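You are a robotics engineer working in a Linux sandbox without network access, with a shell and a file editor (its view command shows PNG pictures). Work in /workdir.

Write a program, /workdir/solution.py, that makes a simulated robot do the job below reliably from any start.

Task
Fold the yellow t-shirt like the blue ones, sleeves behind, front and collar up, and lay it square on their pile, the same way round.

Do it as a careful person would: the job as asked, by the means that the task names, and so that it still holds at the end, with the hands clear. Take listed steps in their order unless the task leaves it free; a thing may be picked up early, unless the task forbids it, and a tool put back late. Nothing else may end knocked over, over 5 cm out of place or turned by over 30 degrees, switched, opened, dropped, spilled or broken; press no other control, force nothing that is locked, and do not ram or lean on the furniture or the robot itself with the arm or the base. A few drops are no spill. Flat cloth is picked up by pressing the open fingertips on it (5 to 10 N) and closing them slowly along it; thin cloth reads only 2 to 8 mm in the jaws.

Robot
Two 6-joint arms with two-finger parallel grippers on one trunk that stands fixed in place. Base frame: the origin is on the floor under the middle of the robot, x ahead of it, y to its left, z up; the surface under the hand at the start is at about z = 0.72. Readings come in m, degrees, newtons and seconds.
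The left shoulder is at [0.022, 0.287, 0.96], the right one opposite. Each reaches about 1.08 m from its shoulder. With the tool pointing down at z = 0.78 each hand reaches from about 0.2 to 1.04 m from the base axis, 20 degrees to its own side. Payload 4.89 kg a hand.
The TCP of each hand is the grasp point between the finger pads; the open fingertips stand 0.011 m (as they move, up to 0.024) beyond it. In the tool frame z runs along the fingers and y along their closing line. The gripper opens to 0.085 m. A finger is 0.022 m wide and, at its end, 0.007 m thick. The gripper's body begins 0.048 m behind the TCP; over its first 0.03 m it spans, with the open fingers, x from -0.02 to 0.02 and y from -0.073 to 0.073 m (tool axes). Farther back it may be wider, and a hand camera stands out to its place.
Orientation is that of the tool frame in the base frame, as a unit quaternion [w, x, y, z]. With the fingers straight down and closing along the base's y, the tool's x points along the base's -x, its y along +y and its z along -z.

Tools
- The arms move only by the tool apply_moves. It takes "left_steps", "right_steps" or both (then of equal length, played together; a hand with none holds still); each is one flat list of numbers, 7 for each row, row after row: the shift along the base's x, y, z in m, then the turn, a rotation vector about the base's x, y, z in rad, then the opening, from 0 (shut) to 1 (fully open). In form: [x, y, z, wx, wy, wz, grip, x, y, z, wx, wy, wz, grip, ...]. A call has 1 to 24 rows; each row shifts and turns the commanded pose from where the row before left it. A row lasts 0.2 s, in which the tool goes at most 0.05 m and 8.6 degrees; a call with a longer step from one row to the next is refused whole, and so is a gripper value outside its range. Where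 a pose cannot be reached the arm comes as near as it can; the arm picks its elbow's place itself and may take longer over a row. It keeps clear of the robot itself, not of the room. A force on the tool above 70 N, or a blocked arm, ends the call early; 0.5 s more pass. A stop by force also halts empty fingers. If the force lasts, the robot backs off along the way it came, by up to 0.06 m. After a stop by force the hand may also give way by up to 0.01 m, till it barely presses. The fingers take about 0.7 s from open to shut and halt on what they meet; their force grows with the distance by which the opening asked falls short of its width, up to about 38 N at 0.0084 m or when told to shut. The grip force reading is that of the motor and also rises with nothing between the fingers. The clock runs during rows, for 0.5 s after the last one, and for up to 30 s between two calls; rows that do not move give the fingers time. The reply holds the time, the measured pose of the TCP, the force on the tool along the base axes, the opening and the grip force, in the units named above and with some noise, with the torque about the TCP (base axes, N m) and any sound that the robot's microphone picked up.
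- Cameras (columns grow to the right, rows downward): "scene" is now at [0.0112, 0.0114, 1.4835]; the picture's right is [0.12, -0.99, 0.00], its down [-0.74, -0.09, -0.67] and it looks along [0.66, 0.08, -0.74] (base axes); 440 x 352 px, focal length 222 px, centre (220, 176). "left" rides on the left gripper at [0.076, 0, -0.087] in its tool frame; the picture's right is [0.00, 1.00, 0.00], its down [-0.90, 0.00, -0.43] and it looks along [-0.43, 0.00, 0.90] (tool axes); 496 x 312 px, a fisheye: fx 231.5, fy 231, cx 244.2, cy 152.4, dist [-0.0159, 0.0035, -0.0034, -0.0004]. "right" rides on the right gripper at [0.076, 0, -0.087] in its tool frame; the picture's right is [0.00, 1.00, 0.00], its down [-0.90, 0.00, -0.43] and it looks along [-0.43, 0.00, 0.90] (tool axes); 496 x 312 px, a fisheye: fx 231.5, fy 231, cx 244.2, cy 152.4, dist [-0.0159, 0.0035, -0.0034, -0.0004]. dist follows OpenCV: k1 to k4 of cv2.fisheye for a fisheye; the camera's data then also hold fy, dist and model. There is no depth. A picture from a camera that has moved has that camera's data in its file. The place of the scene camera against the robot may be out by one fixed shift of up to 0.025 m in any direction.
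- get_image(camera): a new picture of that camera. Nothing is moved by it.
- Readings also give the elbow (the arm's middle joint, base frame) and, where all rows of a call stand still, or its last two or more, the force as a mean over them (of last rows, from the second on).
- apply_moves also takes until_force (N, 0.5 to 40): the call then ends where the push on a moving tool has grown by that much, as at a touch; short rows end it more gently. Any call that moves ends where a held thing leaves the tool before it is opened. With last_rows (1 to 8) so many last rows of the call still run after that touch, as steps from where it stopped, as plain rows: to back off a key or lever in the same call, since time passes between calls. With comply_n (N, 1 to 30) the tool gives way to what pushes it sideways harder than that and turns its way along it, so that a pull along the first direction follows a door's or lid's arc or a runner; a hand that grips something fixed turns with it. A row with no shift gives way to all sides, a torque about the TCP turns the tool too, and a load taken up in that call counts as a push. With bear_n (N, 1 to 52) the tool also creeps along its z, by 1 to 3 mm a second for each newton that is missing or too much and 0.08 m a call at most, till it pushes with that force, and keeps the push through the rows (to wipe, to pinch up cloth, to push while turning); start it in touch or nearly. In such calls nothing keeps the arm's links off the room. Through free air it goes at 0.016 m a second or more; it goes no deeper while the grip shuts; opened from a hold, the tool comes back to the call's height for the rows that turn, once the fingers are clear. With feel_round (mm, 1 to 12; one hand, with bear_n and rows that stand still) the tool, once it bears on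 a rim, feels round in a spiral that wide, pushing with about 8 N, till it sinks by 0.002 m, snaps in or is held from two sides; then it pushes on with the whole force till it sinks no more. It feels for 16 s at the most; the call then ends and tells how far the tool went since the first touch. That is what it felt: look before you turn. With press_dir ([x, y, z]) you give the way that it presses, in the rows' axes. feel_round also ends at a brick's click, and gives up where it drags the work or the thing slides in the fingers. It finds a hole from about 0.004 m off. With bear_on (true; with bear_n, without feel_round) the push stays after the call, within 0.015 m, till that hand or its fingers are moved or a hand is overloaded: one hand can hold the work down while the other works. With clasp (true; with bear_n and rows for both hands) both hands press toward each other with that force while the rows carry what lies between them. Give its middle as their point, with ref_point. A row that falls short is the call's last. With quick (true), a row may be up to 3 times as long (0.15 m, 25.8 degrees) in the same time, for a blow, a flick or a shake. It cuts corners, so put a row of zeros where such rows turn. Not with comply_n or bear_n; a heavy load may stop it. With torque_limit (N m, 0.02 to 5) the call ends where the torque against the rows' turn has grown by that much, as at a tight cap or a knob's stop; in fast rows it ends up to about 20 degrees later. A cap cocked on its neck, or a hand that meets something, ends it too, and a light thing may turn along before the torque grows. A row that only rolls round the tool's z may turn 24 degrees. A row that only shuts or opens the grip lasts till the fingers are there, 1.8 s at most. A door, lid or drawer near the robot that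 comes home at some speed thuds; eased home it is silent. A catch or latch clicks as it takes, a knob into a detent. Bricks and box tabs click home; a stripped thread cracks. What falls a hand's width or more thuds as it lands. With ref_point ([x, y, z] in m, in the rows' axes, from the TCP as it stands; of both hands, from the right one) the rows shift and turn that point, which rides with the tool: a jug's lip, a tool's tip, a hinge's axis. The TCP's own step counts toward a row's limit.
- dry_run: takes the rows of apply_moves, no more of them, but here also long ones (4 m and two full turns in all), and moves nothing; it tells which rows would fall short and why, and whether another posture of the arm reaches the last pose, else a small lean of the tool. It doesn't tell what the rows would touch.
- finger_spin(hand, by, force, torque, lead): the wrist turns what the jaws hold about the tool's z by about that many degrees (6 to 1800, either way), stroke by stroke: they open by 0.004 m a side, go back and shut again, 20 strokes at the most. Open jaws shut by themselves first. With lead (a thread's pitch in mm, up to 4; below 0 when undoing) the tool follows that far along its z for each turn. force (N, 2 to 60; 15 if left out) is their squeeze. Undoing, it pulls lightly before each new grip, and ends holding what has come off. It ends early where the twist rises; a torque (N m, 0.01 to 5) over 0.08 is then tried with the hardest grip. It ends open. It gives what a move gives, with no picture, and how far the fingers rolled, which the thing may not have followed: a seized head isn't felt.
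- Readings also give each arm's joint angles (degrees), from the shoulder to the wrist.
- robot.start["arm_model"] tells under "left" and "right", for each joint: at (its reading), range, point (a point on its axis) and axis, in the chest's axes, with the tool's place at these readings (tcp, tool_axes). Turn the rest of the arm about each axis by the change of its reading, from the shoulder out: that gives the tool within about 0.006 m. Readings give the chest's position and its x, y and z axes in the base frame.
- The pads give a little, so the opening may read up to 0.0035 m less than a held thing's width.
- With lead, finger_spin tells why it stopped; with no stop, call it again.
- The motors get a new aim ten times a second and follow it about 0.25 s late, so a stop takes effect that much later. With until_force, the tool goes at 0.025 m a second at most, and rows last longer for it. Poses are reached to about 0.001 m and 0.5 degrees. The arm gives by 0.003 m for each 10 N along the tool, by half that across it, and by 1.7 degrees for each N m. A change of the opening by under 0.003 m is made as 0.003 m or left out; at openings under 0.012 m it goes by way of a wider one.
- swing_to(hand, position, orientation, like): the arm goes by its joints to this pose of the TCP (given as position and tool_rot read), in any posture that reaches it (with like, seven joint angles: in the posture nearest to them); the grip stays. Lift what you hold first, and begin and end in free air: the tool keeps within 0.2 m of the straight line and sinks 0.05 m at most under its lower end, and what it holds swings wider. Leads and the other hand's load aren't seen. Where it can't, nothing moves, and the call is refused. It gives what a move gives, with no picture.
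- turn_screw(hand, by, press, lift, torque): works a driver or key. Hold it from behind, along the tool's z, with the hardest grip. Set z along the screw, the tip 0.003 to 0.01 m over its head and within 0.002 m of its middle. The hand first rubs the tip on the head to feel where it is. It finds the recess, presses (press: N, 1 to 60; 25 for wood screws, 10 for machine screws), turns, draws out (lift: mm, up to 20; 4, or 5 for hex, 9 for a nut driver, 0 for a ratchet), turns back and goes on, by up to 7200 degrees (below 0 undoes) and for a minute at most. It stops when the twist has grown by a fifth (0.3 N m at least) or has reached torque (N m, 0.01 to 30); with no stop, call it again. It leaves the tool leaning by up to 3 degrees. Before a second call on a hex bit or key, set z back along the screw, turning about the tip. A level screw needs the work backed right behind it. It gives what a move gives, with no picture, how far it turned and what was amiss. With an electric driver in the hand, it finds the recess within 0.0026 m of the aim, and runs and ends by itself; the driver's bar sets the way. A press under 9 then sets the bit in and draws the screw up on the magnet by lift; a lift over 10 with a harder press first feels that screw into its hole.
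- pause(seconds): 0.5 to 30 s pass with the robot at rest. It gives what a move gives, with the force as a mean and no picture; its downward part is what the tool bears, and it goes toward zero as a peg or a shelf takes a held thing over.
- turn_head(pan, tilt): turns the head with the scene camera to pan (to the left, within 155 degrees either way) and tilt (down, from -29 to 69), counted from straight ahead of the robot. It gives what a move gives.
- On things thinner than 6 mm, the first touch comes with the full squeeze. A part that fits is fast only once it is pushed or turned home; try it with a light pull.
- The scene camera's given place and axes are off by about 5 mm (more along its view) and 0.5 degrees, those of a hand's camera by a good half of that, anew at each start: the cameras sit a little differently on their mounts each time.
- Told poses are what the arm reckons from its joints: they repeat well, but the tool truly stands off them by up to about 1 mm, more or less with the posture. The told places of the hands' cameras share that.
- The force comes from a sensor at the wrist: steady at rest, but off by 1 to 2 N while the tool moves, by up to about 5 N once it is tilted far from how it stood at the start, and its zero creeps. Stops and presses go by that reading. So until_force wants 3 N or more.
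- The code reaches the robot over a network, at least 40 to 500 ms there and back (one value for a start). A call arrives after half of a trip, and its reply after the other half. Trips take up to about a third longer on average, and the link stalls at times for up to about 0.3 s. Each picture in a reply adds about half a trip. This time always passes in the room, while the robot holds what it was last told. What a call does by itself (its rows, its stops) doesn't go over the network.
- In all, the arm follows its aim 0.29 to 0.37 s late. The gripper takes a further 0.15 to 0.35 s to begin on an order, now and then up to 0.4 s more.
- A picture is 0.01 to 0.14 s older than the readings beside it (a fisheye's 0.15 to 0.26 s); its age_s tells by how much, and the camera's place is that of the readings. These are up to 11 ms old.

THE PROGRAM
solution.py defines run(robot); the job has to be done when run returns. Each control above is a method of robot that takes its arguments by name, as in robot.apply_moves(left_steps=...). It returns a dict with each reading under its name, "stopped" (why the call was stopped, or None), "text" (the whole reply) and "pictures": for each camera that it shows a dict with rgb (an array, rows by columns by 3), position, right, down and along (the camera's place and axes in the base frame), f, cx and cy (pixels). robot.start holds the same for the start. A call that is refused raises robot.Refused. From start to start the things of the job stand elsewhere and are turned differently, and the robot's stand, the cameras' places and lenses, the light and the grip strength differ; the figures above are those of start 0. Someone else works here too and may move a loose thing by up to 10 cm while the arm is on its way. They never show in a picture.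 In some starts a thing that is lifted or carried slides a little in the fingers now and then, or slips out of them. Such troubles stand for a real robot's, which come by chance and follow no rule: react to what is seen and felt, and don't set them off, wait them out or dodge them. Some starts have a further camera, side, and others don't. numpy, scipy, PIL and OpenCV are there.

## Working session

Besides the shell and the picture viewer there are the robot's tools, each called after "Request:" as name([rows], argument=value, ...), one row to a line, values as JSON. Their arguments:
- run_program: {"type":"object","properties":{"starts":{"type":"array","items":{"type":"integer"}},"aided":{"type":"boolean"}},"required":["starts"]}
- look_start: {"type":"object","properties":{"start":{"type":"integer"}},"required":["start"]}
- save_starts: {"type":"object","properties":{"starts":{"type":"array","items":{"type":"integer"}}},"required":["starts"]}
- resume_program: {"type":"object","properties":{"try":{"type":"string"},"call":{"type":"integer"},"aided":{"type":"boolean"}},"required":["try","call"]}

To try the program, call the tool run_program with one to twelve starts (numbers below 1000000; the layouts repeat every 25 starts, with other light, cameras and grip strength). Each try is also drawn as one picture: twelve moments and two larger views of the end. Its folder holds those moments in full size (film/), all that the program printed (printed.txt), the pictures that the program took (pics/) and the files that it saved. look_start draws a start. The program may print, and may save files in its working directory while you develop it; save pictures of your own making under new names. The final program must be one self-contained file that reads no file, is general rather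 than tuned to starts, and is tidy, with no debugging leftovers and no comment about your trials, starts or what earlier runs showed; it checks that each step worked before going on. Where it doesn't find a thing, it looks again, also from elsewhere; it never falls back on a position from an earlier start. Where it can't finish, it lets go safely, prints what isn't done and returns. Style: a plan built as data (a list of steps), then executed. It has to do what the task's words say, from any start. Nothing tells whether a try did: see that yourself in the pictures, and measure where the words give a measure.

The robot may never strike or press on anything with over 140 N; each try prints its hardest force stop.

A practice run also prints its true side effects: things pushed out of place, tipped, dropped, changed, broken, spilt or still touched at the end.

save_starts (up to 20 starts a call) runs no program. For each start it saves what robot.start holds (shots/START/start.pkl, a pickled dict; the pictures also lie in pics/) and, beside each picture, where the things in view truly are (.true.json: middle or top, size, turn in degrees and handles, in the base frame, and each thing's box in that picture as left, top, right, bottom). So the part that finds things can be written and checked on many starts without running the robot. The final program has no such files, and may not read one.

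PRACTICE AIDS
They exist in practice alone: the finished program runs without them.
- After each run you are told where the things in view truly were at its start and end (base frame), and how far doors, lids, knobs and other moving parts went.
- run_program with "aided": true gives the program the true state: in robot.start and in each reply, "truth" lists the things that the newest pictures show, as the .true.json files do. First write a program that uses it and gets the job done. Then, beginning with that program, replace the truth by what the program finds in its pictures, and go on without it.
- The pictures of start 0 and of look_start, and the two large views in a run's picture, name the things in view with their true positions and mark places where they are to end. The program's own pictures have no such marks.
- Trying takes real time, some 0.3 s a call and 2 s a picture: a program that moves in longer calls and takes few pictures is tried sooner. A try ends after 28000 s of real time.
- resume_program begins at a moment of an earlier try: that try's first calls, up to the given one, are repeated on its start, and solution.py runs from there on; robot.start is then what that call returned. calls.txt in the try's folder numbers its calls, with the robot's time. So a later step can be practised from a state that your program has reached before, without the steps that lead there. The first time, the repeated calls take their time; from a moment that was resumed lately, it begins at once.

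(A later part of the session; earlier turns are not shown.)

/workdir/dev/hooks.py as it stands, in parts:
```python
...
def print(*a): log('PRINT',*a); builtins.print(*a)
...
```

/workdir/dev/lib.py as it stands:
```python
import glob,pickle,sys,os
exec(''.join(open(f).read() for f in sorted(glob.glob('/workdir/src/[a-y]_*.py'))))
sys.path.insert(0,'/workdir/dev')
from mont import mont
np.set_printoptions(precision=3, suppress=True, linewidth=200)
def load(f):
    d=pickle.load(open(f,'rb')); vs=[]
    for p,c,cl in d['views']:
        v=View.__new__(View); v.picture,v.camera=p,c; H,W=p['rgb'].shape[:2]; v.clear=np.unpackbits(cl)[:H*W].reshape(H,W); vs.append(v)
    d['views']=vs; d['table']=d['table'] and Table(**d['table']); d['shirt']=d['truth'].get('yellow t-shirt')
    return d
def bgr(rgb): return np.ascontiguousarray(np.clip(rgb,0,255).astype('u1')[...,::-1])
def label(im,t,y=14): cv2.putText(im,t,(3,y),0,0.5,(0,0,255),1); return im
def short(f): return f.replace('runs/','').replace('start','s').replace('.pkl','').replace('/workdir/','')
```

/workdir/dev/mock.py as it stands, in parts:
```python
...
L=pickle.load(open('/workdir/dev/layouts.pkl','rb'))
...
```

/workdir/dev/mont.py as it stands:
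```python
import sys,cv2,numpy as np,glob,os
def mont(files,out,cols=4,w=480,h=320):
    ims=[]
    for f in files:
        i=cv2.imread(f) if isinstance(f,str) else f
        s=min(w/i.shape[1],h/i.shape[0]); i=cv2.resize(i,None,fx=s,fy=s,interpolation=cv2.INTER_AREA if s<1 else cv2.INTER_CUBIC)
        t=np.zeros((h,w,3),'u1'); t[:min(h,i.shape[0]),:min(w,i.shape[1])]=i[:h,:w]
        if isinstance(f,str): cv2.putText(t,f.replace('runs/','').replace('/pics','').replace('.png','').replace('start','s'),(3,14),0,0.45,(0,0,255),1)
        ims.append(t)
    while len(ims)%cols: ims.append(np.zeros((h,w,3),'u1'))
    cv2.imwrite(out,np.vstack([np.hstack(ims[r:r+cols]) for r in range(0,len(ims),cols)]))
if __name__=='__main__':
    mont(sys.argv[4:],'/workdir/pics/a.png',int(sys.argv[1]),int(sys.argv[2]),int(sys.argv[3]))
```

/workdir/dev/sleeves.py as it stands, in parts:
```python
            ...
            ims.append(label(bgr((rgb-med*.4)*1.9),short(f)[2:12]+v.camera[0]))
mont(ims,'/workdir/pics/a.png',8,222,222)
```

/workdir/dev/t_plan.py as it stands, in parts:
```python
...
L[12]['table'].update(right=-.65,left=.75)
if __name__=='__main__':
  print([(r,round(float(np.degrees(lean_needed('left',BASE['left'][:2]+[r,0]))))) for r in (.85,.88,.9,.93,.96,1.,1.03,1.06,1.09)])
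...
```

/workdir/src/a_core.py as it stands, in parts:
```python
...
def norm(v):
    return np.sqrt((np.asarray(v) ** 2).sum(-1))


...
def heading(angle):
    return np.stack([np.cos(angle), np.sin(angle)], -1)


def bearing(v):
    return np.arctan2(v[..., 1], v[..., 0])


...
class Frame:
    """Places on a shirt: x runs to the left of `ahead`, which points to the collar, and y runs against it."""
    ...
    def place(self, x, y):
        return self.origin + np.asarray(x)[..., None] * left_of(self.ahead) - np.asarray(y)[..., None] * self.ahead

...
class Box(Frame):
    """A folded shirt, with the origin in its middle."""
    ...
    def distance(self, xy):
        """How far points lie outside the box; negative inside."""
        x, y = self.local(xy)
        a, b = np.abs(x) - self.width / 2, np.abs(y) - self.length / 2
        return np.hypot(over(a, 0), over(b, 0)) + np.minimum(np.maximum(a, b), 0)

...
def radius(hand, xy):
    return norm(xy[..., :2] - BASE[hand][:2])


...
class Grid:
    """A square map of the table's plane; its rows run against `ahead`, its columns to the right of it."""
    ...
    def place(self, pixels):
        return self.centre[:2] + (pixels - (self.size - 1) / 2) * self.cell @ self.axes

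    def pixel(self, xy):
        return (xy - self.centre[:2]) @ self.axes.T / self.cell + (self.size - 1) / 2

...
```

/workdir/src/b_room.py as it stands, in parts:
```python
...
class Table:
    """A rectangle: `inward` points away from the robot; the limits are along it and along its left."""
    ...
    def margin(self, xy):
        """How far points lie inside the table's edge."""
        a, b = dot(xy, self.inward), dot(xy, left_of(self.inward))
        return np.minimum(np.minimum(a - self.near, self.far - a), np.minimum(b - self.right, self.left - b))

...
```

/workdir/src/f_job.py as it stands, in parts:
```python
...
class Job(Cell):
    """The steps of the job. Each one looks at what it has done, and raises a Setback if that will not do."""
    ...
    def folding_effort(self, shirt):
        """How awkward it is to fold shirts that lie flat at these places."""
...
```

```bash
cd /workdir && cat dev/t_cart.py dev/t_appr.py dev/allmock.sh; cat dev/spread_stats.py; python3 dev/spread_stats.py 038; nproc
```

```text
import sys,glob,re,pickle
import numpy as np
def env(run):
    s=open(run+'/solution.py').read(); g={}; exec(s[:s.index('# ======== development hooks')],g); return g
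rows=[]
for run in sorted(glob.glob('/workdir/runs/028_*')+glob.glob('/workdir/runs/038_*')+glob.glob('/workdir/runs/024_*')[:0]+[a for r in sys.argv[1:] for a in glob.glob(f'/workdir/runs/{r}_*')]):
    g=env(run); Box,heading,bearing,wrap=g['Box'],g['heading'],g['bearing'],g['wrap']; aim=g['Aim'](); state=None
    def box(l):
        m=re.search(r'B\(\[([^]]*)\],(\S+?),(\S+?)x(\S+?),h(\S+?)\)',l); return Box(np.array(m[1].split(),float),heading(np.radians(float(m[2]))),float(m[3]),float(m[4]),float(m[5]))
    for l in open(run+'/log.txt'):
        if l.startswith('PILE B'): pile=box(l)
        elif l.startswith('AIM'): aim=g['Aim'](*map(float,re.findall(r'float64\(([^)]*)\)',l)))
        elif re.match(r'> .*draw_onto_pile',l): state='go'; start=packet
        elif state=='go' and 'tow/pinch/squeeze ' in l and 'stopped' not in l:
            m=re.search(r' ([lr])\[([^]]*)\]',l); hand={'l':'left','r':'right'}[m[1]]; held=np.array(m[2].split(),float)[:2]
        elif 'PACKET' in l:
            packet=box(l)
            if state=='go':
                state=None
                if abs(start.width-.19)>.03: continue
                side=np.sign(start.local(held)[0]); goal=g['Frame'](pile.place(side*aim.aside,aim.along),pile.ahead)
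                first=aim.course(start,side); turn=wrap(bearing(goal.ahead)-bearing(start.ahead))
                st,path,co=g['plan_tow'](hand,held,first,goal.place(*start.local(held)),first+turn)
                loc=np.array(pile.local(path)).T*[side,1]
                # in pile coordinates: angle from the +y axis towards +x*side
                ang=lambda b:-side*wrap(bearing(b.ahead)-bearing(pile.ahead))
                tp=np.array(start.local(held))*[side,1]
                rows.append(dict(run=run.split('/')[-1],loc=loc,a0=ang(start),a1=ang(packet),tp=tp,plan=-side*wrap(co[-1]-first-turn),off=np.array(pile.local(packet.origin))*[side,1],slew=aim.slew))
                r=rows[-1]; d=np.diff(loc,axis=0)
                print(r['run'],int(side),'from',np.round(loc[0]*1e3),'held',np.round(tp*1e3),'a0 %.1f plan %.1f got %.1f'%tuple(np.degrees([r['a0'],r['plan'],r['a1']])),'off',np.round(r['off']*1e3),'dirs',np.round(np.degrees(np.arctan2(d[:,0],d[:,1])))[::2].astype(int))
pickle.dump(rows,open('/workdir/dev/tows.pkl','wb'))
import sys,glob
SRC=sys.argv[1]
exec(''.join(open(f).read() for f in sorted(glob.glob(SRC+'/[a-y]_*.py'))))
import pickle
np.set_printoptions(precision=3, suppress=True, linewidth=200)
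src=open('/workdir/dev/mock.py').read(); exec(src[src.index('L=pickle'):src.index('HALF=')])
for n in sorted(L):
    d=L[n]; c=Cell.__new__(Cell); c.table=Table(**d['table']); c.pile=Box(d['pile'],d['ahead'],.189,.229,.042); hand=c.best_hand(c.pile.origin); out=[]
    for side in (1,-1):
        st,cost=plan_approach(c,Box(d['pile'],d['ahead'],.183,.229),hand,side,Aim()); tp=(getattr(st,'tow_point',None) or st.fold_corner)(side)
        out.append((cost,'s%2d c%.2f tip%s veer%4.0f r%.2f mid r%.2f'%(side,cost,np.array(c.pile.local(tp))*[side,1],side*np.degrees(wrap(bearing(st.ahead)-bearing(d['ahead']))),radius(hand,tp),radius(hand,st.origin))))
    print(n,hand[0],d['pile'],'%4.0f'%np.degrees(bearing(d['ahead'])),min(out)[1],'|',max(out)[1][:10])
#!/bin/bash
cd /workdir; rm -f /tmp/mk_*.txt; i=0
for g in "$@"; do i=$((i+1)); OMP_NUM_THREADS=1 timeout 560 python dev/mock.py $g > /tmp/mk_$i.txt 2>&1 & done; wait
cat /tmp/mk_*.txt | cut -c1-150 | tr '\n' '|' | sed 's/==/\n/g; s/The yellow shirt lies folded on the pile./OK/g; s/Could not see that it lies square: the shirt does not lie square on the pile./SQ/g' | cut -c1-500
import re,glob,sys
for d in sorted(glob.glob('/workdir/runs/0*_start*'),key=lambda d:(d.split('/')[-1][:3],int(d.split('start')[1]))):
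    r=d.split('/')[-1]
    if r[:3] not in sys.argv[1:]: continue
    out=[]
    for l in open(d+'/log.txt'):
        if m:=re.match(r'> \[\d+ (\d+)s\] (lay_by_far_tips|lay_by_end|fold_side 1|fold_hem|turn_over|line_up|draw_onto_pile|draw_off_pile)(.*)',l):
            k=m[2]
            if k=='lay_by_end': k='S' if re.search(r'\} True',l) else 'H'
            k={'lay_by_far_tips':'T','fold_side 1':'|F@'+m[1],'fold_hem':'h','turn_over':'t','line_up':'l','draw_onto_pile':'d','draw_off_pile':'o'}.get(k,k); out.append([k,''])
        elif (m:=re.match(r'  area (\S+)',l)) and out and out[-1][0] in 'TSH': out[-1][1]=m[1][2:]
        elif (m:=re.match(r'  PACKET B\(.*\],(\S+),(\S+)x(\S+),',l)) and out: out[-1][1]='%sx%s'%(m[2][2:],m[3][2:])+('@%d'%float(m[1]) if out[-1][0]=='h' else '')
        elif l.startswith('SETBACK'): out.append(['!'+l[10:40].split("'")[0].replace('the ',''),''])
        elif l.startswith('END'): out.append(['END',l.split()[-1]])
    print(r.replace('_start',' s'),' '.join(a+b for a,b in out))
038 s26 T077 S127 H124 |F@128 h173x225@172 t189x245 l243x191 d193x299 !shirt is not folded neatly o329x268 l !shirt is not folded neatly T050 END330.9
038 s27 T082 S134 H139 |F@117 h178x220@-175 t184x232 l182x234 d187x240 END215.3
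038 s28 T109 H141 |F@99 h176x208@178 t179x220 l179x216 d193x224 !shirt does not lie square  o198x222 l200x213 d197x225 END257.8
038 s29 T101 H137 |F@93 h178x232@-176 t183x239 l183x240 d190x237 END190.6
038 s30 T110 H142 |F@103 h168x221@-173 t180x235 l184x233 d192x237 END215.4
038 s31 T049 T093 S132 |F@153 h183x213@6 t196x239 l201x232 d199x231 END258.5
038 s32 T051 T110 H132 S133 |F@181 h179x222@-12 t185x223 l185x222 d196x228 !shirt does not lie square  o191x217 l END330.1
038 s33 T105 H141 |F@100 h178x216@-177 t190x223 l190x222 d190x222 END204.2
038 s34 T062 T069 S126 |F@167 h179x225@25 t180x247 l !shirt is not folded neatly T086 S END330.8
038 s35 T106 H136 S131 |F@129 h190x219@-10 t201x241 l201x240 d210x239 END256.4
038 s36 T111 H137 |F@90 h162x217@159 t180x215 l180x215 d183x221 !shirt does not lie square  o188x221 l195x222 d186x217 !shirt does not lie square  o195x218 l200x212 d189x216 !shirt does not lie square  o200x223 l !shirt is not folded neatly T END333.6
038 s42 T109 H141 |F@94 h176x214@-177 t184x224 l188x220 d192x231 END196.3
2
```

```bash
cd /workdir && python3 dev/t_cart.py | cut -c1-170; python3 dev/t_appr.py src
```

```text
028_start13 -1 from [-104. -202.] held [57. 74.] a0 -1.7 plan 0.1 got -0.5 off [-3. -4.] dirs [31 34 33 31 30 29 27]
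028_start14 -1 from [-101. -197.] held [61. 76.] a0 0.3 plan -0.0 got -2.6 off [ 1. -8.] dirs [32 32 32 32 31 30 29]
028_start18 -1 from [-103. -198.] held [58. 75.] a0 -1.8 plan 0.1 got 2.3 off [-7.  3.] dirs [31 34 33 32 30 29 28]
028_start21 -1 from [-175. -142.] held [51. 66.] a0 6.2 plan 0.6 got -7.7 off [17. -1.] dirs [71 75 72 62 46 28 11  1]
028_start21 -1 from [-169. -138.] held [56. 69.] a0 4.1 plan 0.4 got -2.8 off [ 1. -5.] dirs [65 70 62 50 37 25 16]
028_start22 -1 from [-170. -129.] held [60. 70.] a0 3.1 plan 1.0 got -0.1 off [ 8. -0.] dirs [70 77 73 62 43 22  7]
028_start7 -1 from [ -84. -212.] held [64. 84.] a0 10.1 plan 0.0 got 0.7 off [-11.   3.] dirs [28 25 25 25 26 27 31]
038_start27 -1 from [ -77. -199.] held [35. 81.] a0 -0.1 plan -0.0 got 3.2 off [-1.  2.] dirs [27 25 23 22 21 19 15]
038_start28 -1 from [-158. -159.] held [36. 77.] a0 5.8 plan 0.8 got -5.8 off [11. -9.] dirs [ 61  67  64  55  40  20   1 -11]
038_start28 1 from [-171.  -57.] held [41. 73.] a0 10.0 plan 3.7 got 0.5 off [ -0. -10.] dirs [91 92 92 86 47  3 -7]
038_start29 -1 from [ -69. -200.] held [37. 86.] a0 -0.9 plan 0.1 got 2.0 off [-1.  4.] dirs [20 21 21 21 21 20 18]
038_start30 -1 from [ -78. -195.] held [36. 83.] a0 1.6 plan 0.0 got 1.1 off [-0.  1.] dirs [29 25 24 23 21 19 15]
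038_start31 -1 from [ -48. -198.] held [45. 87.] a0 -5.0 plan -0.1 got -2.1 off [1. 5.] dirs [ 4  4 11 19 25 31 35]
038_start32 -1 from [ -96. -200.] held [38. 77.] a0 0.8 plan 0.2 got -7.0 off [ 8. -6.] dirs [33 32 30 27 23 19 14]
038_start33 -1 from [ -84. -195.] held [35. 68.] a0 2.1 plan 0.1 got -0.4 off [0. 1.] dirs [27 27 26 25 23 21 19]
038_start35 -1 from [-111. -194.] held [43. 86.] a0 9.3 plan 0.0 got -5.3 off [ 3. -3.] dirs [45 42 36 30 24 19 14]
038_start36 -1 from [-172.  -75.] held [35. 74.] a0 5.6 plan 8.0 got 9.2 off [-1.  1.] dirs [ 78  82  84  84  72  16 -11 -17]
038_start36 1 from [-164.  -65.] held [42. 80.] a0 3.2 plan 10.4 got 10.1 off [-17.  16.] dirs [ 73  81  83  79  56   6 -16]
038_start36 1 from [-171.  -63.] held [39. 73.] a0 8.2 plan 17.4 got 17.5 off [-19.  19.] dirs [ 82  87  83  75  57  17 -16]
038_start42 -1 from [ -85. -189.] held [35. 75.] a0 11.5 plan 0.1 got 5.0 off [-2.  0.] dirs [34 31 28 25 21 18 14]
0 r [ 0.777 -0.357]  -21 s 1 c0.13 tip[-0.064 -0.163] veer   0 r0.85 mid r0.95 | s-1 c0.35 
1 r [ 0.639 -0.362]  -25 s 1 c0.10 tip[-0.055 -0.164] veer   0 r0.71 mid r0.80 | s-1 c0.10 
2 r [ 0.597 -0.465]  -15 s 1 c0.10 tip[-0.055 -0.164] veer   0 r0.70 mid r0.81 | s-1 c0.10 
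3 r [ 0.873 -0.352]   31 s-1 c0.76 tip[-0.143 -0.14 ] veer  -5 r0.90 mid r0.99 | s 1 c1.76 
4 r [ 0.691 -0.478]    2 s 1 c0.10 tip[-0.055 -0.164] veer   0 r0.80 mid r0.93 | s-1 c0.10 
5 r [ 0.783 -0.517]   26 s-1 c0.10 tip[-0.06  -0.164] veer  -0 r0.84 mid r0.93 | s 1 c0.37 
6 r [ 0.752 -0.49 ]  -18 s 1 c0.16 tip[-0.064 -0.163] veer   0 r0.85 mid r0.96 | s-1 c0.26 
7 l [0.9   0.139]   60 s-1 c0.10 tip[-0.055 -0.164] veer  -0 r0.88 mid r0.89 | s 1 c0.71 
8 r [ 0.79  -0.296]   26 s-1 c0.30 tip[-0.064 -0.163] veer  -0 r0.89 mid r0.99 | s 1 c0.47 
9 r [ 0.148 -0.877]  -59 s-1 c0.10 tip[-0.055 -0.164] veer  -0 r0.61 mid r0.72 | s 1 c0.10 
10 l [0.878 0.107]   41 s-1 c0.22 tip[-0.093 -0.165] veer  -5 r0.89 mid r0.92 | s 1 c1.14 
11 r [ 0.875 -0.227]   24 s-1 c1.20 tip[-0.161 -0.053] veer  -0 r0.88 mid r0.99 | s 1 c1.63 
12 l [0.756 0.297]   29 s-1 c0.10 tip[-0.055 -0.164] veer  -0 r0.81 mid r0.89 | s 1 c0.25 
13 r [ 0.716 -0.639]   30 s-1 c0.10 tip[-0.055 -0.164] veer  -0 r0.78 mid r0.84 | s 1 c0.14 
14 r [ 0.735 -0.449]   22 s-1 c0.10 tip[-0.055 -0.164] veer  -0 r0.81 mid r0.91 | s 1 c0.18 
15 r [ 0.671 -0.567]   10 s 1 c0.10 tip[-0.055 -0.164] veer   0 r0.80 mid r0.93 | s-1 c0.10 
16 r [ 0.142 -0.838]  -75 s-1 c0.10 tip[-0.055 -0.164] veer  -0 r0.59 mid r0.71 | s 1 c0.25 
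17 r [ 0.831 -0.511]   15 s-1 c0.42 tip[-0.068 -0.162] veer  -5 r0.91 mid r1.00 | s 1 c0.89 
18 r [ 0.717 -0.538]   15 s-1 c0.10 tip[-0.055 -0.164] veer  -0 r0.80 mid r0.90 | s 1 c0.15 
19 r [ 0.704 -0.576]  -24 s 1 c0.10 tip[-0.055 -0.164] veer   0 r0.82 mid r0.93 | s-1 c0.13 
20 r [ 0.793 -0.619]  -13 s-1 c0.58 tip[-0.038 -0.163] veer  -5 r0.92 mid r1.03 | s 1 c0.62 
21 r [ 0.799 -0.661]  -23 s 1 c1.12 tip[-0.022 -0.155] veer   5 r0.93 mid r1.05 | s-1 c1.14 
22 r [ 0.842 -0.456]   12 s-1 c0.64 tip[-0.068 -0.162] veer  -5 r0.93 mid r1.03 | s 1 c1.24 
23 r [ 0.742 -0.585]   25 s-1 c0.10 tip[-0.055 -0.164] veer  -0 r0.81 mid r0.89 | s 1 c0.24 
24 r [ 0.727 -0.465]   16 s-1 c0.10 tip[-0.055 -0.164] veer  -0 r0.81 mid r0.92 | s 1 c0.16 
```

```bash
cd /workdir && cat dev/mock.py | head -150; ls dev
```

```text
import sys,pickle,time,os,json
exec(open('/workdir/solution.py').read())
L=pickle.load(open('/workdir/dev/layouts.pkl','rb'))
L[9]=dict(table=vars(Table(heading(np.radians(-45)),.48,1.225,-.8,.6)),pile=np.array([.148,-.877]),ahead=heading(np.radians(-59)))
L[7]=dict(table=vars(Table(heading(np.radians(45)),.433,1.18,-.84,.557)),pile=np.array([.9,.14]),ahead=heading(np.radians(25)))
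L[10]=dict(table=vars(Table(heading(np.radians(45)),.48,1.23,-.65,.75)),pile=np.array([.88,.11]),ahead=heading(np.radians(65)))
L[12]['table'].update(right=-.65,left=.75)
L[16]=dict(table=pickle.load(open('/workdir/runs/028_start16/v01_lay_by_far_tips.pkl','rb'))['table'])
for n,(c,a) in pickle.load(open('/workdir/dev/piles.pkl','rb')).items(): L[n].update(pile=c,ahead=a)
HALF=np.array([(0,.012),(.025,.009),(.046,0),(.137,.045),(.248,.108),(.203,.188),(.162,.176),(.159,.43),(0,.43)])
TEE=np.vstack([HALF,(HALF*[-1,1])[::-1]])
def texture(poly,up,seams,col=(215,185,50)):
    px=lambda p:np.round((np.asarray(p)+[.4,.1])*1000).astype(np.int32)
    m=np.zeros((800,800),'u1'); cv2.fillPoly(m,[px(poly)],1); t=np.zeros((800,800,3),'u1'); t[:]=col
    for k,s in {**YOKE,**TAIL}.items():
        n=k if isinstance(k,str) else k[0]
        if s.kind=='seam' and n in seams and (up or n!='front neck'): cv2.polylines(t,[px(s.points)],False,tuple(int(c*.7) for c in col),3)
    return t,m
ALL=('back neck','front neck','armhole','stitch')
rect=lambda w,a,b:[(-w,a),(w,a),(w,b),(-w,b)]
class Mock:
    class Refused(Exception): pass
    def __init__(s,n):
        s.start=pickle.load(open(f'/workdir/shots/{n}/start.pkl','rb')); d=L[n]
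        s.table=Table(**d['table']); s.pile=Frame(d['pile']+.11*d['ahead'],d['ahead']); s.ptex=texture(rect(.09,0,.215),1,ALL[:2],(120,160,200))
        s.r={k:v for k,v in s.start.items() if k!='pictures'}; s.r['text']=''
        c=np.array(json.load(open(f'/workdir/shots/{n}/pics/000_scene.true.json'))['things'][0]['centre'][:2])
        s.set(Frame(c,heading(1.)),rect(.08,-.09,.1),0,()); s.held={h:False for h in HANDS}
    def set(s,frame,poly,up,seams,z=0.724): s.frame,s.poly,s.up,s.seams,s.z=frame,np.array(poly),up,seams,z; s.tex=texture(poly,up,seams)
    def R(s,h): w,x,y,z=s.r[h+'_tool_rot']; return Rotation.from_quat([x,y,z,w])
    def rep(s): return dict(s.r)
    def apply_moves(s,left_steps=None,right_steps=None,quick=False,until_force=None,bear_n=None,**kw):
        s.r['stopped']=None; steps={h:np.array(v).reshape(-1,7) for h,v in (('left',left_steps),('right',right_steps)) if v}
        assert len({len(v) for v in steps.values()})==1 and len(next(iter(steps.values())))<=24
        for i in range(len(next(iter(steps.values())))):
            for h,rows in steps.items():
                r=rows[i]; assert norm(r[:3])<=(.15 if quick else .05) and np.degrees(norm(r[3:6]))<=(25.8 if quick else 8.6) and 0<=r[6]<=1
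                p=np.array(s.r[h+'_position'])+r[:3]; R=Rotation.from_rotvec(r[3:6])*s.R(h); x,y,z,w=R.as_quat(); ax=R.apply([0,0,1]); tip=p+SHUT_TIPS*ax
                st=strain(h,tip,unit(ax[:2])*np.arccos(min(1,-ax[2])))
                if st>0.02: builtins.print('  REACH',s.r['t'],h,p,st)
                if tip[2]<0.705: builtins.print('  LOW',s.r['t'],h,tip)
                if radius(h,p)<0.33: builtins.print('  NEAR',s.r['t'],h,tip)
                rel=wrap(bearing(-R.apply([1,0,0])[:2])-bearing(outward(h,p))-SIDE[h]*0.2)
                if abs(rel)>2.9: builtins.print('  J6',s.r['t'],h,rel)
                s.r[h+'_position']=list(p); s.r[h+'_tool_rot']=[w,x,y,z]; s.r[h+'_opening']=max(r[6]*.085,.003)
                if until_force and r[2]<-.003 and tip[2]<0.724: s.r['stopped']='touch'
            ax={h:s.R(h).apply([0,0,1]) for h in HANDS}
            g=arm_gap({h:s.r[h+'_position']+SHUT_TIPS*ax[h] for h in HANDS},{h:unit(ax[h][:2])*np.arccos(min(1,-ax[h][2])) for h in HANDS})
            if g<0.003: builtins.print('  GAP',round(s.r['t'],1),round(float(g),3),[x.name for x in traceback.extract_stack()[-8:-4]])
            s.r['t']+=0.2*(4 if until_force else 1)
        s.r['t']+=0.7; return s.rep()
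    def turn_head(s,**kw): return s.rep()
    def pause(s,seconds): return s.rep()
    def get_image(s,camera):
        p=dict(s.start['pictures'][camera]); s.r['t']+=.3
        if camera in HANDS:
            R=s.R(camera); p.update(position=np.array(s.r[camera+'_position'])+R.apply([.076,0,-.087]),right=R.apply([0,1,0]),down=R.apply([-.9036,0,-.4283]),along=R.apply([-.4283,0,.9036]))
        H,W=p['rgb'].shape[:2]; d=rays(p,*np.meshgrid(np.arange(W)*1.,np.arange(H)*1.))
        on=lambda z:np.asarray(p['position'])[:2]+d[...,:2]*((z-p['position'][2])/np.minimum(d[...,2],-1e-3))[...,None]
        rgb=np.where((s.table.margin(on(.72))>0)[...,None],(150,150,152),(110,100,85)).astype('u1')
        for fr,(t,m),z in ((s.pile,s.ptex,.762),(s.frame,s.tex,s.z)):
            x,y=fr.local(on(z)); u,v=((x+.4)*1000).astype('f4'),((y+.1)*1000).astype('f4')
            rgb=np.where(cv2.remap(m,u,v,cv2.INTER_NEAREST)[...,None]>0,cv2.remap(cv2.GaussianBlur(t,(0,0),1),u,v,cv2.INTER_LINEAR),rgb)
        p['rgb']=rgb
        return dict(s.rep(),pictures={camera:p})
def caller(): return [x.name for x in traceback.extract_stack()]
_ld=Job.lay_down
def wrapped(self,lay,low=0.012):
    _ld(self,lay,low); c=caller(); m=SPY[0]._r
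    if 'trail' in c: m.set(Frame(lay.end,lay.way),rect(.06,-.03,.44),0,())
    elif 'turn_over' in c: m.set(Frame(lay.end-.195*lay.way,-lay.way),rect(.093,0,.228),1,ALL[:2],.73)
    elif 'lay_by_end' in c: m.set(Frame(lay.end+.07*lay.way,lay.way) if lay.hang<.38 else Frame(lay.end-.4*lay.way,-lay.way),np.clip(TEE,[-.2,-1],1),int(not m.up),ALL)
    else:
        a=heading(bearing(lay.way)+RNG.choice([0.5,-.5,2.6,3.7])); m.set(Frame(lay.end-.14*lay.way+.16*a,a),np.clip(TEE,-1,[1,.3]),RNG.integers(2),ALL)
Job.lay_down=wrapped
_fo=Job.fold_over
def wrapped(self,targets,*a,**k):
    m=SPY[0]._r; x=m.frame.local(self.arms.pose[list(targets)[0]].position[:2])[0]; _fo(self,targets,*a,**k)
    if 'fold_hem' in caller(): m.set(m.frame,rect(.09,0,.21),0,(),.73)
    else:
        p=m.poly.copy(); sg=np.sign(x); p[:,0]=sg*np.minimum(p[:,0]*sg,.088); m.set(m.frame,p,0,ALL)
Job.fold_over=wrapped
_sl=Job.slide
def wrapped(self,hand,spot,stops):
    _sl(self,hand,spot,stops); m=SPY[0]._r; x,y=m.frame.local(spot); end,turn=stops[-1]; f=Frame(end,heading(bearing(m.frame.ahead)+turn)); m.frame=Frame(f.place(-x,-y),f.ahead)
Job.slide=wrapped
_tow=Job.tow
def wrapped(self,hand,side,goal,heights):
    _tow(self,hand,side,goal,heights); m=SPY[0]._r; on='draw_onto_pile' in caller(); m.n=getattr(m,'n',0)+1
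    a=heading(bearing(goal.ahead)+0.2*(m.n==1)); m.frame=Frame(goal.origin+.108*a,a); m.z=.772 if on else .73
Job.tow=wrapped
os.makedirs('/tmp/mock',exist_ok=True)
for n in map(int,sys.argv[1:]):
    os.makedirs(f'/tmp/mock/{n}',exist_ok=True); os.chdir(f'/tmp/mock/{n}'); os.system('rm -f *'); SAVED[0]=0; RNG=np.random.default_rng(n)
    m=Mock(n); builtins.print('== start',n); t=time.process_time(); run(m); builtins.print('cpu',round(time.process_time()-t))
after.sh
allmock.sh
ed.py
exp.py
hang.py
hooks.py
layouts.pkl
lib.py
lim.py
mk.sh
mock.py
mont.py
piles.pkl
raw.py
res.py
sheets.py
sleeves.py
spread_stats.py
strip.py
sum.sh
t_appr.py
t_cart.py
t_edge.py
t_faults.py
t_feas.py
t_final.py
t_flat.py
t_lay.py
t_layouts.py
t_pile.py
t_pile0.py
t_plan.py
t_reach.py
t_rec.py
t_ridge.py
t_shear.py
t_table.py
t_two.py
tables.pkl
tow.py
tow2.py
tows.pkl
v.sh
var.py
```

```bash
cd /workdir && cat dev/t_feas.py; sed -n 1,60p dev/t_layouts.py; ls runs | grep -E "start(12|37)$"; ls shots/12/pics
```

```text
exec(open('/workdir/dev/lib.py').read())
import time
an=np.radians(np.arange(-120,121,15)); print(' '*22,np.degrees(an).astype(int))
for w in (0.135,0.25):
  for hgt in (0.02,0.4):
    for c in ((.45,0),(.6,0),(.8,0),(.95,0),(.6,.25),(.6,-.25),(.45,-.35),(.75,-.2)):
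        c=np.array(c); nat=bearing(outward('right',c)-outward('left',c)); u=heading(nat+an)
        s=splay_needed({'left':c+w/2*u,'right':c-w/2*u},hgt)
        print(w,hgt,c,'%4d'%np.degrees(nat),''.join('%5s'%('-' if v==1 else int(round(v/.12))) for v in s))
c=np.random.rand(3000,2)*0.3+[.5,0]; t=time.time(); splay_needed({'left':c+[0,.07],'right':c-[0,.07]},0.02); print(time.time()-t)
exec(open('/workdir/dev/lib.py').read())
import json
L={}
for n in range(25):
    st=pickle.load(open(f'shots/{n}/start.pkl','rb'))
    th={}
    for f in glob.glob(f'shots/{n}/pics/*.true.json'):
        for t in json.load(open(f))['things']: th[t['name']+str(round(t['centre'][2],2) if 'blue' in t['name'] else '')]=t
    views=[View(st['pictures'][c],c,st) for c in ('scene','left','right')]
    heap=find_yellow(views); tb=find_table(views,heap)
    b=[t for k,t in th.items() if 'blue' in k]; b=max(b,key=lambda t:t['centre'][2]) if b else None
    others=[k for k in th if 'blue' not in k and 'yellow' not in k]
    if b is None: print(n,'no pile',heap); continue
    c=np.array(b['centre'][:2]); an=np.radians(b['yaw']+90); ah=heading(an); h='right' if norm(c-BASE['right'][:2])<norm(c-BASE['left'][:2])+0.15 else 'left'
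    out=[]
    for sg in (1,-1):
        d=unit(0.229*ah+sg*0.189*left_of(ah)); s=c+0.29*d
        out.append([round(min(norm(s-BASE[k][:2]) for k in HANDS),2),round(min(norm(s-0.105*d-BASE[k][:2]) for k in HANDS),2)])
    L[n]=dict(heap=heap,table=tb and vars(tb),pile=c,ahead=ah)
    print(n,'heap',heap.round(2),'tab',tb and (round(np.degrees(bearing(tb.inward))),round(tb.near,2),round(tb.far,2),round(tb.right,2),round(tb.left,2)),'pile',c,round(np.degrees(wrap(an))),'farleft',out[0],'farright',out[1],'other',round(max(norm(c-BASE[k][:2]) for k in HANDS),2),others)
pickle.dump(L,open('dev/layouts.pkl','wb'))
008_start12
009_start12
000_left.json
000_left.png
000_left.true.json
000_right.json
000_right.png
000_right.true.json
000_scene.json
000_scene.png
000_scene.true.json
```

Request:
look_start(start=12)

```text
t: 0.0
left_position: [0.3969, 0.4832, 1.0317]
left_tool_rot: [0.0, 0.0, 1.0, 0.0]
left_force: [0.0, 0.0, 0.0]
left_torque: [0.0, 0.0, 0.0]
left_opening: 0.085
left_grip_force: 0.0
left_joint angles: [-33.6, -23.5, 0.0, 124.7, 101.3, 90.0, -33.6]
left_elbow: [-0.077, 0.3199, 1.3502]
right_position: [0.4691, 0.067, 0.9942]
right_tool_rot: [0.0, -0.001, 1.0, 0.0]
right_force: [0.0, 0.0, 0.0]
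right_torque: [0.0, 0.0, 0.0]
right_opening: 0.085
right_grip_force: 0.0
right_joint angles: [37.8, 20.5, 0.0, 87.6, 108.2, 90.0, 37.7]
right_elbow: [0.173, -0.323, 1.3578]
chest position: [0.0002, -0.0001, 0.96]
chest axes: [[1.0, 0.0, 0.0], [0.0, 1.0, 0.0], [0.0, 0.0, 1.0]]
head pan, tilt: [33.8, 50.1]
pictures: runs/039_start12/pics/000_scene.png, runs/039_start12/pics/000_right.png, runs/039_start12/pics/000_left.png
```

View /workdir/runs/039_start12/pics/000_scene.png

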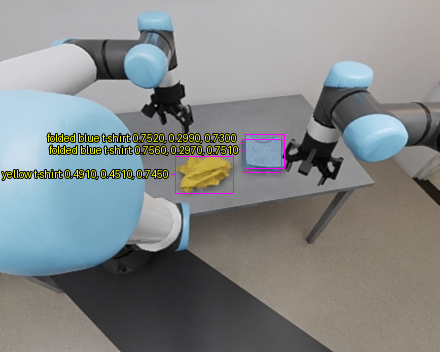

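```bash
cd /workdir && cat dev/lib.py; cat > dev/t_map.py <<'EOF'
exec(open('/workdir/dev/lib.py').read())
src=open('/workdir/dev/mock.py').read(); exec(src[src.index('L=pickle'):src.index('HALF=')])
def canvas(c):
    g=Grid(np.array([.6,0.]),.9,.002); im=np.full(g.xy.shape[:2]+(3,),60,'u1'); im[c.table.margin(g.xy)>0]=200
    for h,col in (('left',(200,60,60)),('right',(60,160,60))):
        for r in (.39,.87,1.0): im[np.abs(radius(h,g.xy)-r)<.0015]=col
    im[c.pile.distance(g.xy)<0]=(90,120,220)
    P=lambda p:np.round(g.pixel(np.asarray(p))).astype(np.int32)
    cv2.circle(im,tuple(P(c.pile.place(0,-.09)).tolist()),8,(0,0,0),2)
    return im,P
HALF=np.array([(0,.012),(.025,.009),(.046,0),(.137,.045),(.248,.108),(.203,.188),(.162,.176),(.159,.43),(0,.43)])
TEE=np.vstack([HALF,(HALF*[-1,1])[::-1]])
def cell(n):
    d=L[n]; c=Job.__new__(Job); c.table=Table(**d['table']); c.pile=Box(d['pile'],d['ahead'],.189,.229,.042); return c
if __name__=='__main__':
  ims=[]
  for n in map(int,sys.argv[1:]):
    c=cell(n); im,P=canvas(c)
    g=Grid(np.array([.6,0.]),.8,.025).xy.reshape(-1,2); g=g[c.table.margin(g)>.1]
    a=heading(np.radians(np.arange(0,360,6))); mid,a=np.repeat(g,len(a),0),np.tile(a,(len(g),1))
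    sh=Frame(mid+.215*a,a); cost=c.folding_effort(sh); ok=np.ones(len(cost),bool)
    for col in ((255,200,0),(255,0,200),(0,200,200),(0,0,0)):
        i=np.where(ok,cost,1e9).argmin(); f=Frame(sh.origin[i],a[i]); print(n,vars(c.table),round(cost[i],2),mid[i],np.degrees(bearing(a[i])))
        cv2.polylines(im,[P(f.place(*TEE.T))],True,col,2); ok&=(norm(mid-mid[i])>.15)|(a@a[i]<.7)
    ims.append(im)
  cv2.imwrite('/workdir/pics/a.png',np.hstack(ims)[...,::-1])
EOF
python3 dev/t_map.py 12
```

```text
import glob,pickle,sys,os
exec(''.join(open(f).read() for f in sorted(glob.glob('/workdir/src/[a-y]_*.py'))))
sys.path.insert(0,'/workdir/dev')
from mont import mont
np.set_printoptions(precision=3, suppress=True, linewidth=200)
def load(f):
    d=pickle.load(open(f,'rb')); vs=[]
    for p,c,cl in d['views']:
        v=View.__new__(View); v.picture,v.camera=p,c; H,W=p['rgb'].shape[:2]; v.clear=np.unpackbits(cl)[:H*W].reshape(H,W); vs.append(v)
    d['views']=vs; d['table']=d['table'] and Table(**d['table']); d['shirt']=d['truth'].get('yellow t-shirt')
    return d
def bgr(rgb): return np.ascontiguousarray(np.clip(rgb,0,255).astype('u1')[...,::-1])
def label(im,t,y=14): cv2.putText(im,t,(3,y),0,0.5,(0,0,255),1); return im
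def short(f): return f.replace('runs/','').replace('start','s').replace('.pkl','').replace('/workdir/','')
12 {'inward': array([0.703, 0.711]), 'near': np.float64(0.47994481662091004), 'far': np.float64(1.2349448166209103), 'right': -0.65, 'left': 0.75} 3.66 [0.738 0.263] -23.999999999999996
12 {'inward': array([0.703, 0.711]), 'near': np.float64(0.47994481662091004), 'far': np.float64(1.2349448166209103), 'right': -0.65, 'left': 0.75} 5.96 [0.637 0.338] 162.0
12 {'inward': array([0.703, 0.711]), 'near': np.float64(0.47994481662091004), 'far': np.float64(1.2349448166209103), 'right': -0.65, 'left': 0.75} 7.4 [0.762 0.238] 156.0
12 {'inward': array([0.703, 0.711]), 'near': np.float64(0.47994481662091004), 'far': np.float64(1.2349448166209103), 'right': -0.65, 'left': 0.75} 7.76 [0.688 0.188] 24.000000000000004
```

View /workdir/pics/a.png

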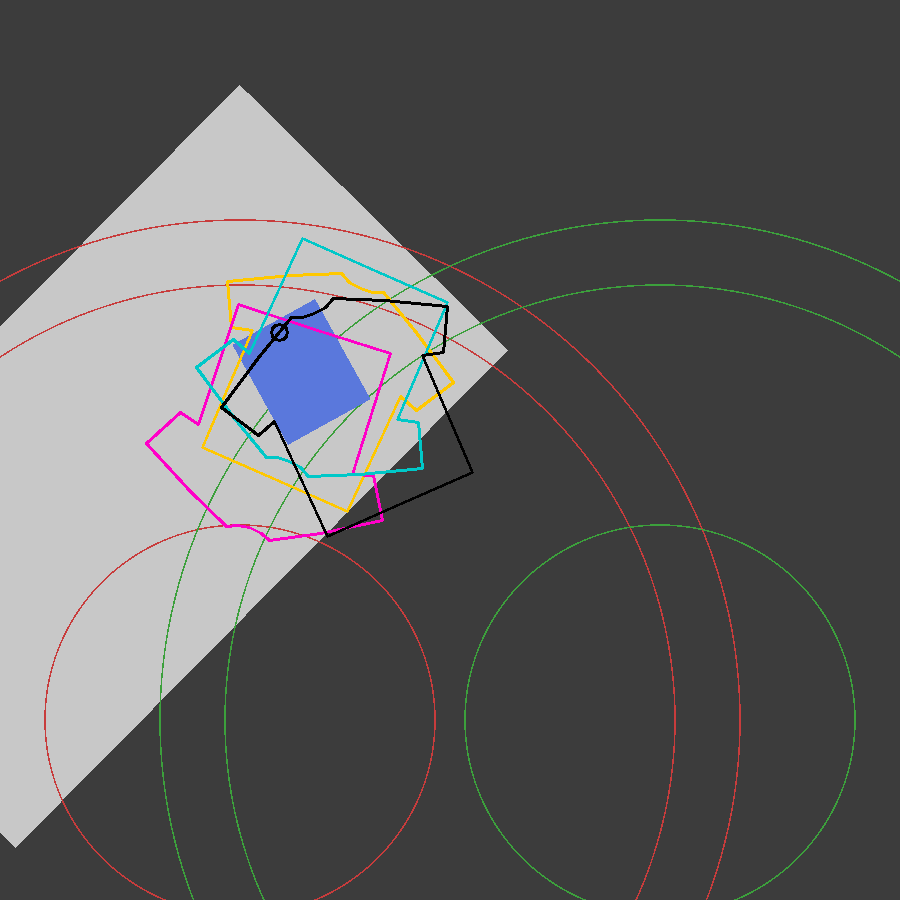

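```bash
cd /workdir && grep -n -A12 "^class Aim" bak/src_028/e_plans.py bak/src_036/e_plans.py | cut -c1-170; grep -n -A22 "def tow" bak/src_036/f_job.py | cut -c1-170; cat dev/v.sh dev/tow2.py dev/exp.py | head -90; cat shots/12/pics/000_scene.true.json | head -c 1500; grep -h -i -E "blue" runs/038_start29/*.txt | grep -v PILE | head
```

```text
bak/src_028/e_plans.py:95:class Aim:
bak/src_028/e_plans.py-96-    """A shirt towed by a corner falls short `aside` and `along`, and trails `slew` nearer its length than its diagonal."""
bak/src_028/e_plans.py-97-    aside: float = 0.005
bak/src_028/e_plans.py-98-    along: float = 0.006
bak/src_028/e_plans.py-99-    slew: float = 0.14
bak/src_028/e_plans.py-100-
bak/src_028/e_plans.py-101-    def course(self, packet, side):
bak/src_028/e_plans.py-102-        return bearing(packet.fold_corner(side) - packet.origin) + side * self.slew
bak/src_028/e_plans.py-103-
bak/src_028/e_plans.py-104-    def corrected(self, packet, pile, side):
bak/src_028/e_plans.py-105-        x, y = pile.local(packet.place(side * 0.065, 0.08))
bak/src_028/e_plans.py-106-        misses = np.array([0.065 - side * x, 0.08 - y, side * wrap(bearing(pile.ahead) - bearing(packet.ahead))])
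bak/src_028/e_plans.py-107-        return Aim(*([*vars(self).values()] + 0.7 * np.clip(misses, [-0.03, -0.03, -0.2], [0.03, 0.03, 0.2])))
--
bak/src_036/e_plans.py:95:class Aim:
bak/src_036/e_plans.py-96-    """A shirt towed by a corner falls short `aside` and `along`, and trails `slew` nearer its length than its diagonal."""
bak/src_036/e_plans.py-97-    aside: float = 0.005
bak/src_036/e_plans.py-98-    along: float = 0.006
bak/src_036/e_plans.py-99-    slew: float = 0.14
bak/src_036/e_plans.py-100-
bak/src_036/e_plans.py-101-    def course(self, packet, side):
bak/src_036/e_plans.py-102-        return bearing(packet.fold_corner(side) - packet.origin) + side * self.slew
bak/src_036/e_plans.py-103-
bak/src_036/e_plans.py-104-    def corrected(self, packet, pile, side):
bak/src_036/e_plans.py-105-        x, y = pile.local(packet.place(side * 0.065, 0.08))
bak/src_036/e_plans.py-106-        misses = np.array([0.065 - side * x, 0.08 - y, side * wrap(bearing(pile.ahead) - bearing(packet.ahead))])
bak/src_036/e_plans.py-107-        return Aim(*([*vars(self).values()] + 0.7 * np.clip(misses, [-0.03, -0.03, -0.2], [0.03, 0.03, 0.2])))
288:    def tow(self, hand, side, goal, heights):
289-        """Pull the folded shirt to a frame by a corner of its fold, at heights that go by the way done and left."""
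290-        packet = self.packet
291-        diagonal, turn = unit(packet.fold_corner(side) - packet.origin), wrap(bearing(goal.ahead) - bearing(packet.ahead))
292-        edge = packet.origin + self.sheet.extent(packet.origin, diagonal, 0.012) * diagonal
293-        self.pinch({hand: Grip(edge, -diagonal, CORNER_BITE, rake=0.12, top=0.03, turn=turn)})
294-        held, first = self.arms.pose[hand], self.aim.course(packet, side)
295-        stations, path, courses = plan_tow(hand, held.position[:2], first, goal.place(*packet.local(held.position[:2])), first + turn)
296-        rise, levels = np.minimum(stations / 0.1, 1), heights(stations, stations[-1] - stations)
297-        self.arms.move(*({hand: dict(position=at(path[i], levels[i]), yaw=held.yaw + courses[i] - first,
298-                                     tilt=held.tilt + rise[i] * (-0.2 * heading(courses[i]) - held.tilt))}
299-                         for i in range(1, len(path))))
300-        self.check_hold([hand])
301-        self.let_go([hand], {hand: WIPE * heading(courses[-1])})
302-
303-    def draw_onto_pile(self):
304-        """Lift the leading corner over the pile, so that the rest follows smoothly, and set it on the pile's corner."""
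305-        pile, side, aim = self.pile, self.lead_side, self.aim
306-        self.tow(self.hand, side, Frame(pile.place(side * aim.aside, aim.along), pile.ahead),
307-                 lambda done, left: 0.02 + np.minimum(done / 0.1, 1) * (pile.height + np.minimum(0.09, 1.7 * left - 0.004)))
308-
309-    def draw_off_pile(self):
310-        hand, pile = self.best_hand(self.pile.origin), self.pile
#!/bin/bash
cd /workdir; echo "V=dict($2)" > /tmp/v.py; dev/mk.sh dev/exp.py /tmp/v.py dev/$1.py
def experiment(robot):
    t,p,c,state=RES[min(RES,key=lambda k:abs(k-robot.start['t']))]; A=lambda v:{k:np.array(x) if isinstance(x,list) else x for k,x in v.items()}
    job=Job(robot); job.table=Table(**A(t)); job.pile=pile=Box(**A(p)); hand=job.hand=state['hand']; builtins.print(V)
    job.sheet=Sheet(job.shoot(hand),np.array(c),job.table,0.008); b=fit_box(job.sheet.grid,job.sheet.mask,pile.ahead); y=b.local(job.sheet.outline)[1]; job.packet=replace(b,origin=b.place(0,(y.min()+y.max())/2),length=np.ptp(y))
    if 'inset' in V: Box.tow_point=lambda s,side:s.place(side*(s.width/2-V['inset']),s.length/2)
    if 'slew' in V: job.aim.slew=V['slew']
    job.check_pile=lambda:None
    job.line_up(); side=job.lead_side; builtins.print('side',side,'tip',np.array(pile.local(job.packet.tow_point(side)))*[side,1],np.degrees(wrap(bearing(job.packet.ahead)-bearing(pile.ahead))))
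    def state(tag):
        y=robot.shirt(); nk=np.array(y['neck']); h1,h2=np.array(y['own_corners'][:2]); f=Frame(nk[:2],pile.ahead)
        builtins.print(tag,'hem rel neck',*[np.round(np.array(f.local(h[:2]))*[side*1e3,1e3]) for h in (h1,h2)])
    state('start'); job.draw_onto_pile()
    job.see_packet(pile.origin,pile.ahead,[hand],pile.height); state('end'); b=job.packet; X,Y=b.local(job.sheet.outline)
    builtins.print('box',np.round(np.array(pile.local(b.origin))*[side*1e3,1e3]),'%.1f'%np.degrees(wrap(bearing(b.ahead)-bearing(pile.ahead))),'w %.3f ext %.3f len %.3f out %.3f'%(b.width,np.ptp(X),np.ptp(Y),b.distance(job.sheet.outline).max()),faults(job.sheet,b,pile),blue_showing(job.sheet,b))

RES={196.3: ({'inward': [0.9999964497827576, 0.0026646616822269165], 'near': 0.5343311768149815, 'far': 1.2793311768149818, 'right': -0.8040741947294603, 'left': 0.6059258052705405}, {'origin': [0.843409227932058, -0.45624869203562823], 'ahead': [0.9780537702232143, 0.2083526398972568], 'width': 0.18773981612763052, 'length': 0.22776691719624909, 'height': 0.032999999999999995}, [0.9933843507640061, -0.19017075328752944], {'shirt': {'origin': [0.5444832562530791, 0.000829231629657652], 'ahead': [-0.9997693963219102, -0.021474500648988735]}, 'packet': {'origin': [0.6932679279630625, 0.018991462287438657], 'ahead': [0.9934510002590191, 0.114258960630466], 'width': 0.183481308043272, 'length': 0.22283130127011155, 'height': 0.0}, 'hand': 'right', 'lead_side': -1})}
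def experiment(robot):
    t,p,c,state=RES[min(RES,key=lambda k:abs(k-robot.start['t']))]; A=lambda v:{k:np.array(x) if isinstance(x,list) else x for k,x in v.items()}
    job=Job(robot); job.table=Table(**A(t)); job.pile=Box(**A(p)); names=[s.action_name for s in PLAN]
    job.see(np.array(c))
    if 'draw_onto_pile' in ('brush_sleeves','fold_side'):
        tr=Tracer(job.sheet); y=tr.find(YOKE,NECK); job.shirt=flat_shirt(job.sheet,y)
    elif state:
        job.shirt=state['shirt'] and Frame(**A(state['shirt'])); job.packet=state['packet'] and Box(**A(state['packet'])); job.hand=state['hand']; job.lead_side=state['lead_side']
    i,j=names.index('draw_onto_pile'),len(names)-names[::-1].index('check_stack')
    try:
        for s in PLAN[i:j]: s.action(job,*s.arguments)
    except Setback as e: print('setback',e)
{"time_s": 0.0, "things": [{"name": "yellow t-shirt", "centre": [0.491, 0.451, 0.745], "corners": [[0.534, 0.356, 0.731], [0.601, 0.407, 0.738], [0.453, 0.582, 0.724], [0.365, 0.483, 0.741]], "top_z": 0.793, "own_corners": [[0.466, 0.389, 0.722], [0.513, 0.44, 0.747], [0.408, 0.462, 0.721], [0.553, 0.402, 0.721]], "lies_open": 0.21, "neck": [0.451, 0.545, 0.721], "box": [175, 156, 233, 193]}, {"name": "folded blue t-shirt", "centre": [0.756, 0.297, 0.751], "size": [0.189, 0.229, 0.021], "yaw": -61.0, "tilt": 0, "foot_top_z": [0.741, 0.762], "box": [245, 134, 284, 168]}, {"name": "folded blue t-shirt", "centre": [0.752, 0.299, 0.73], "size": [0.189, 0.229, 0.021], "yaw": -64.0, "tilt": 0, "foot_top_z": [0.718, 0.742], "box": [243, 139, 281, 172]}]}
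```

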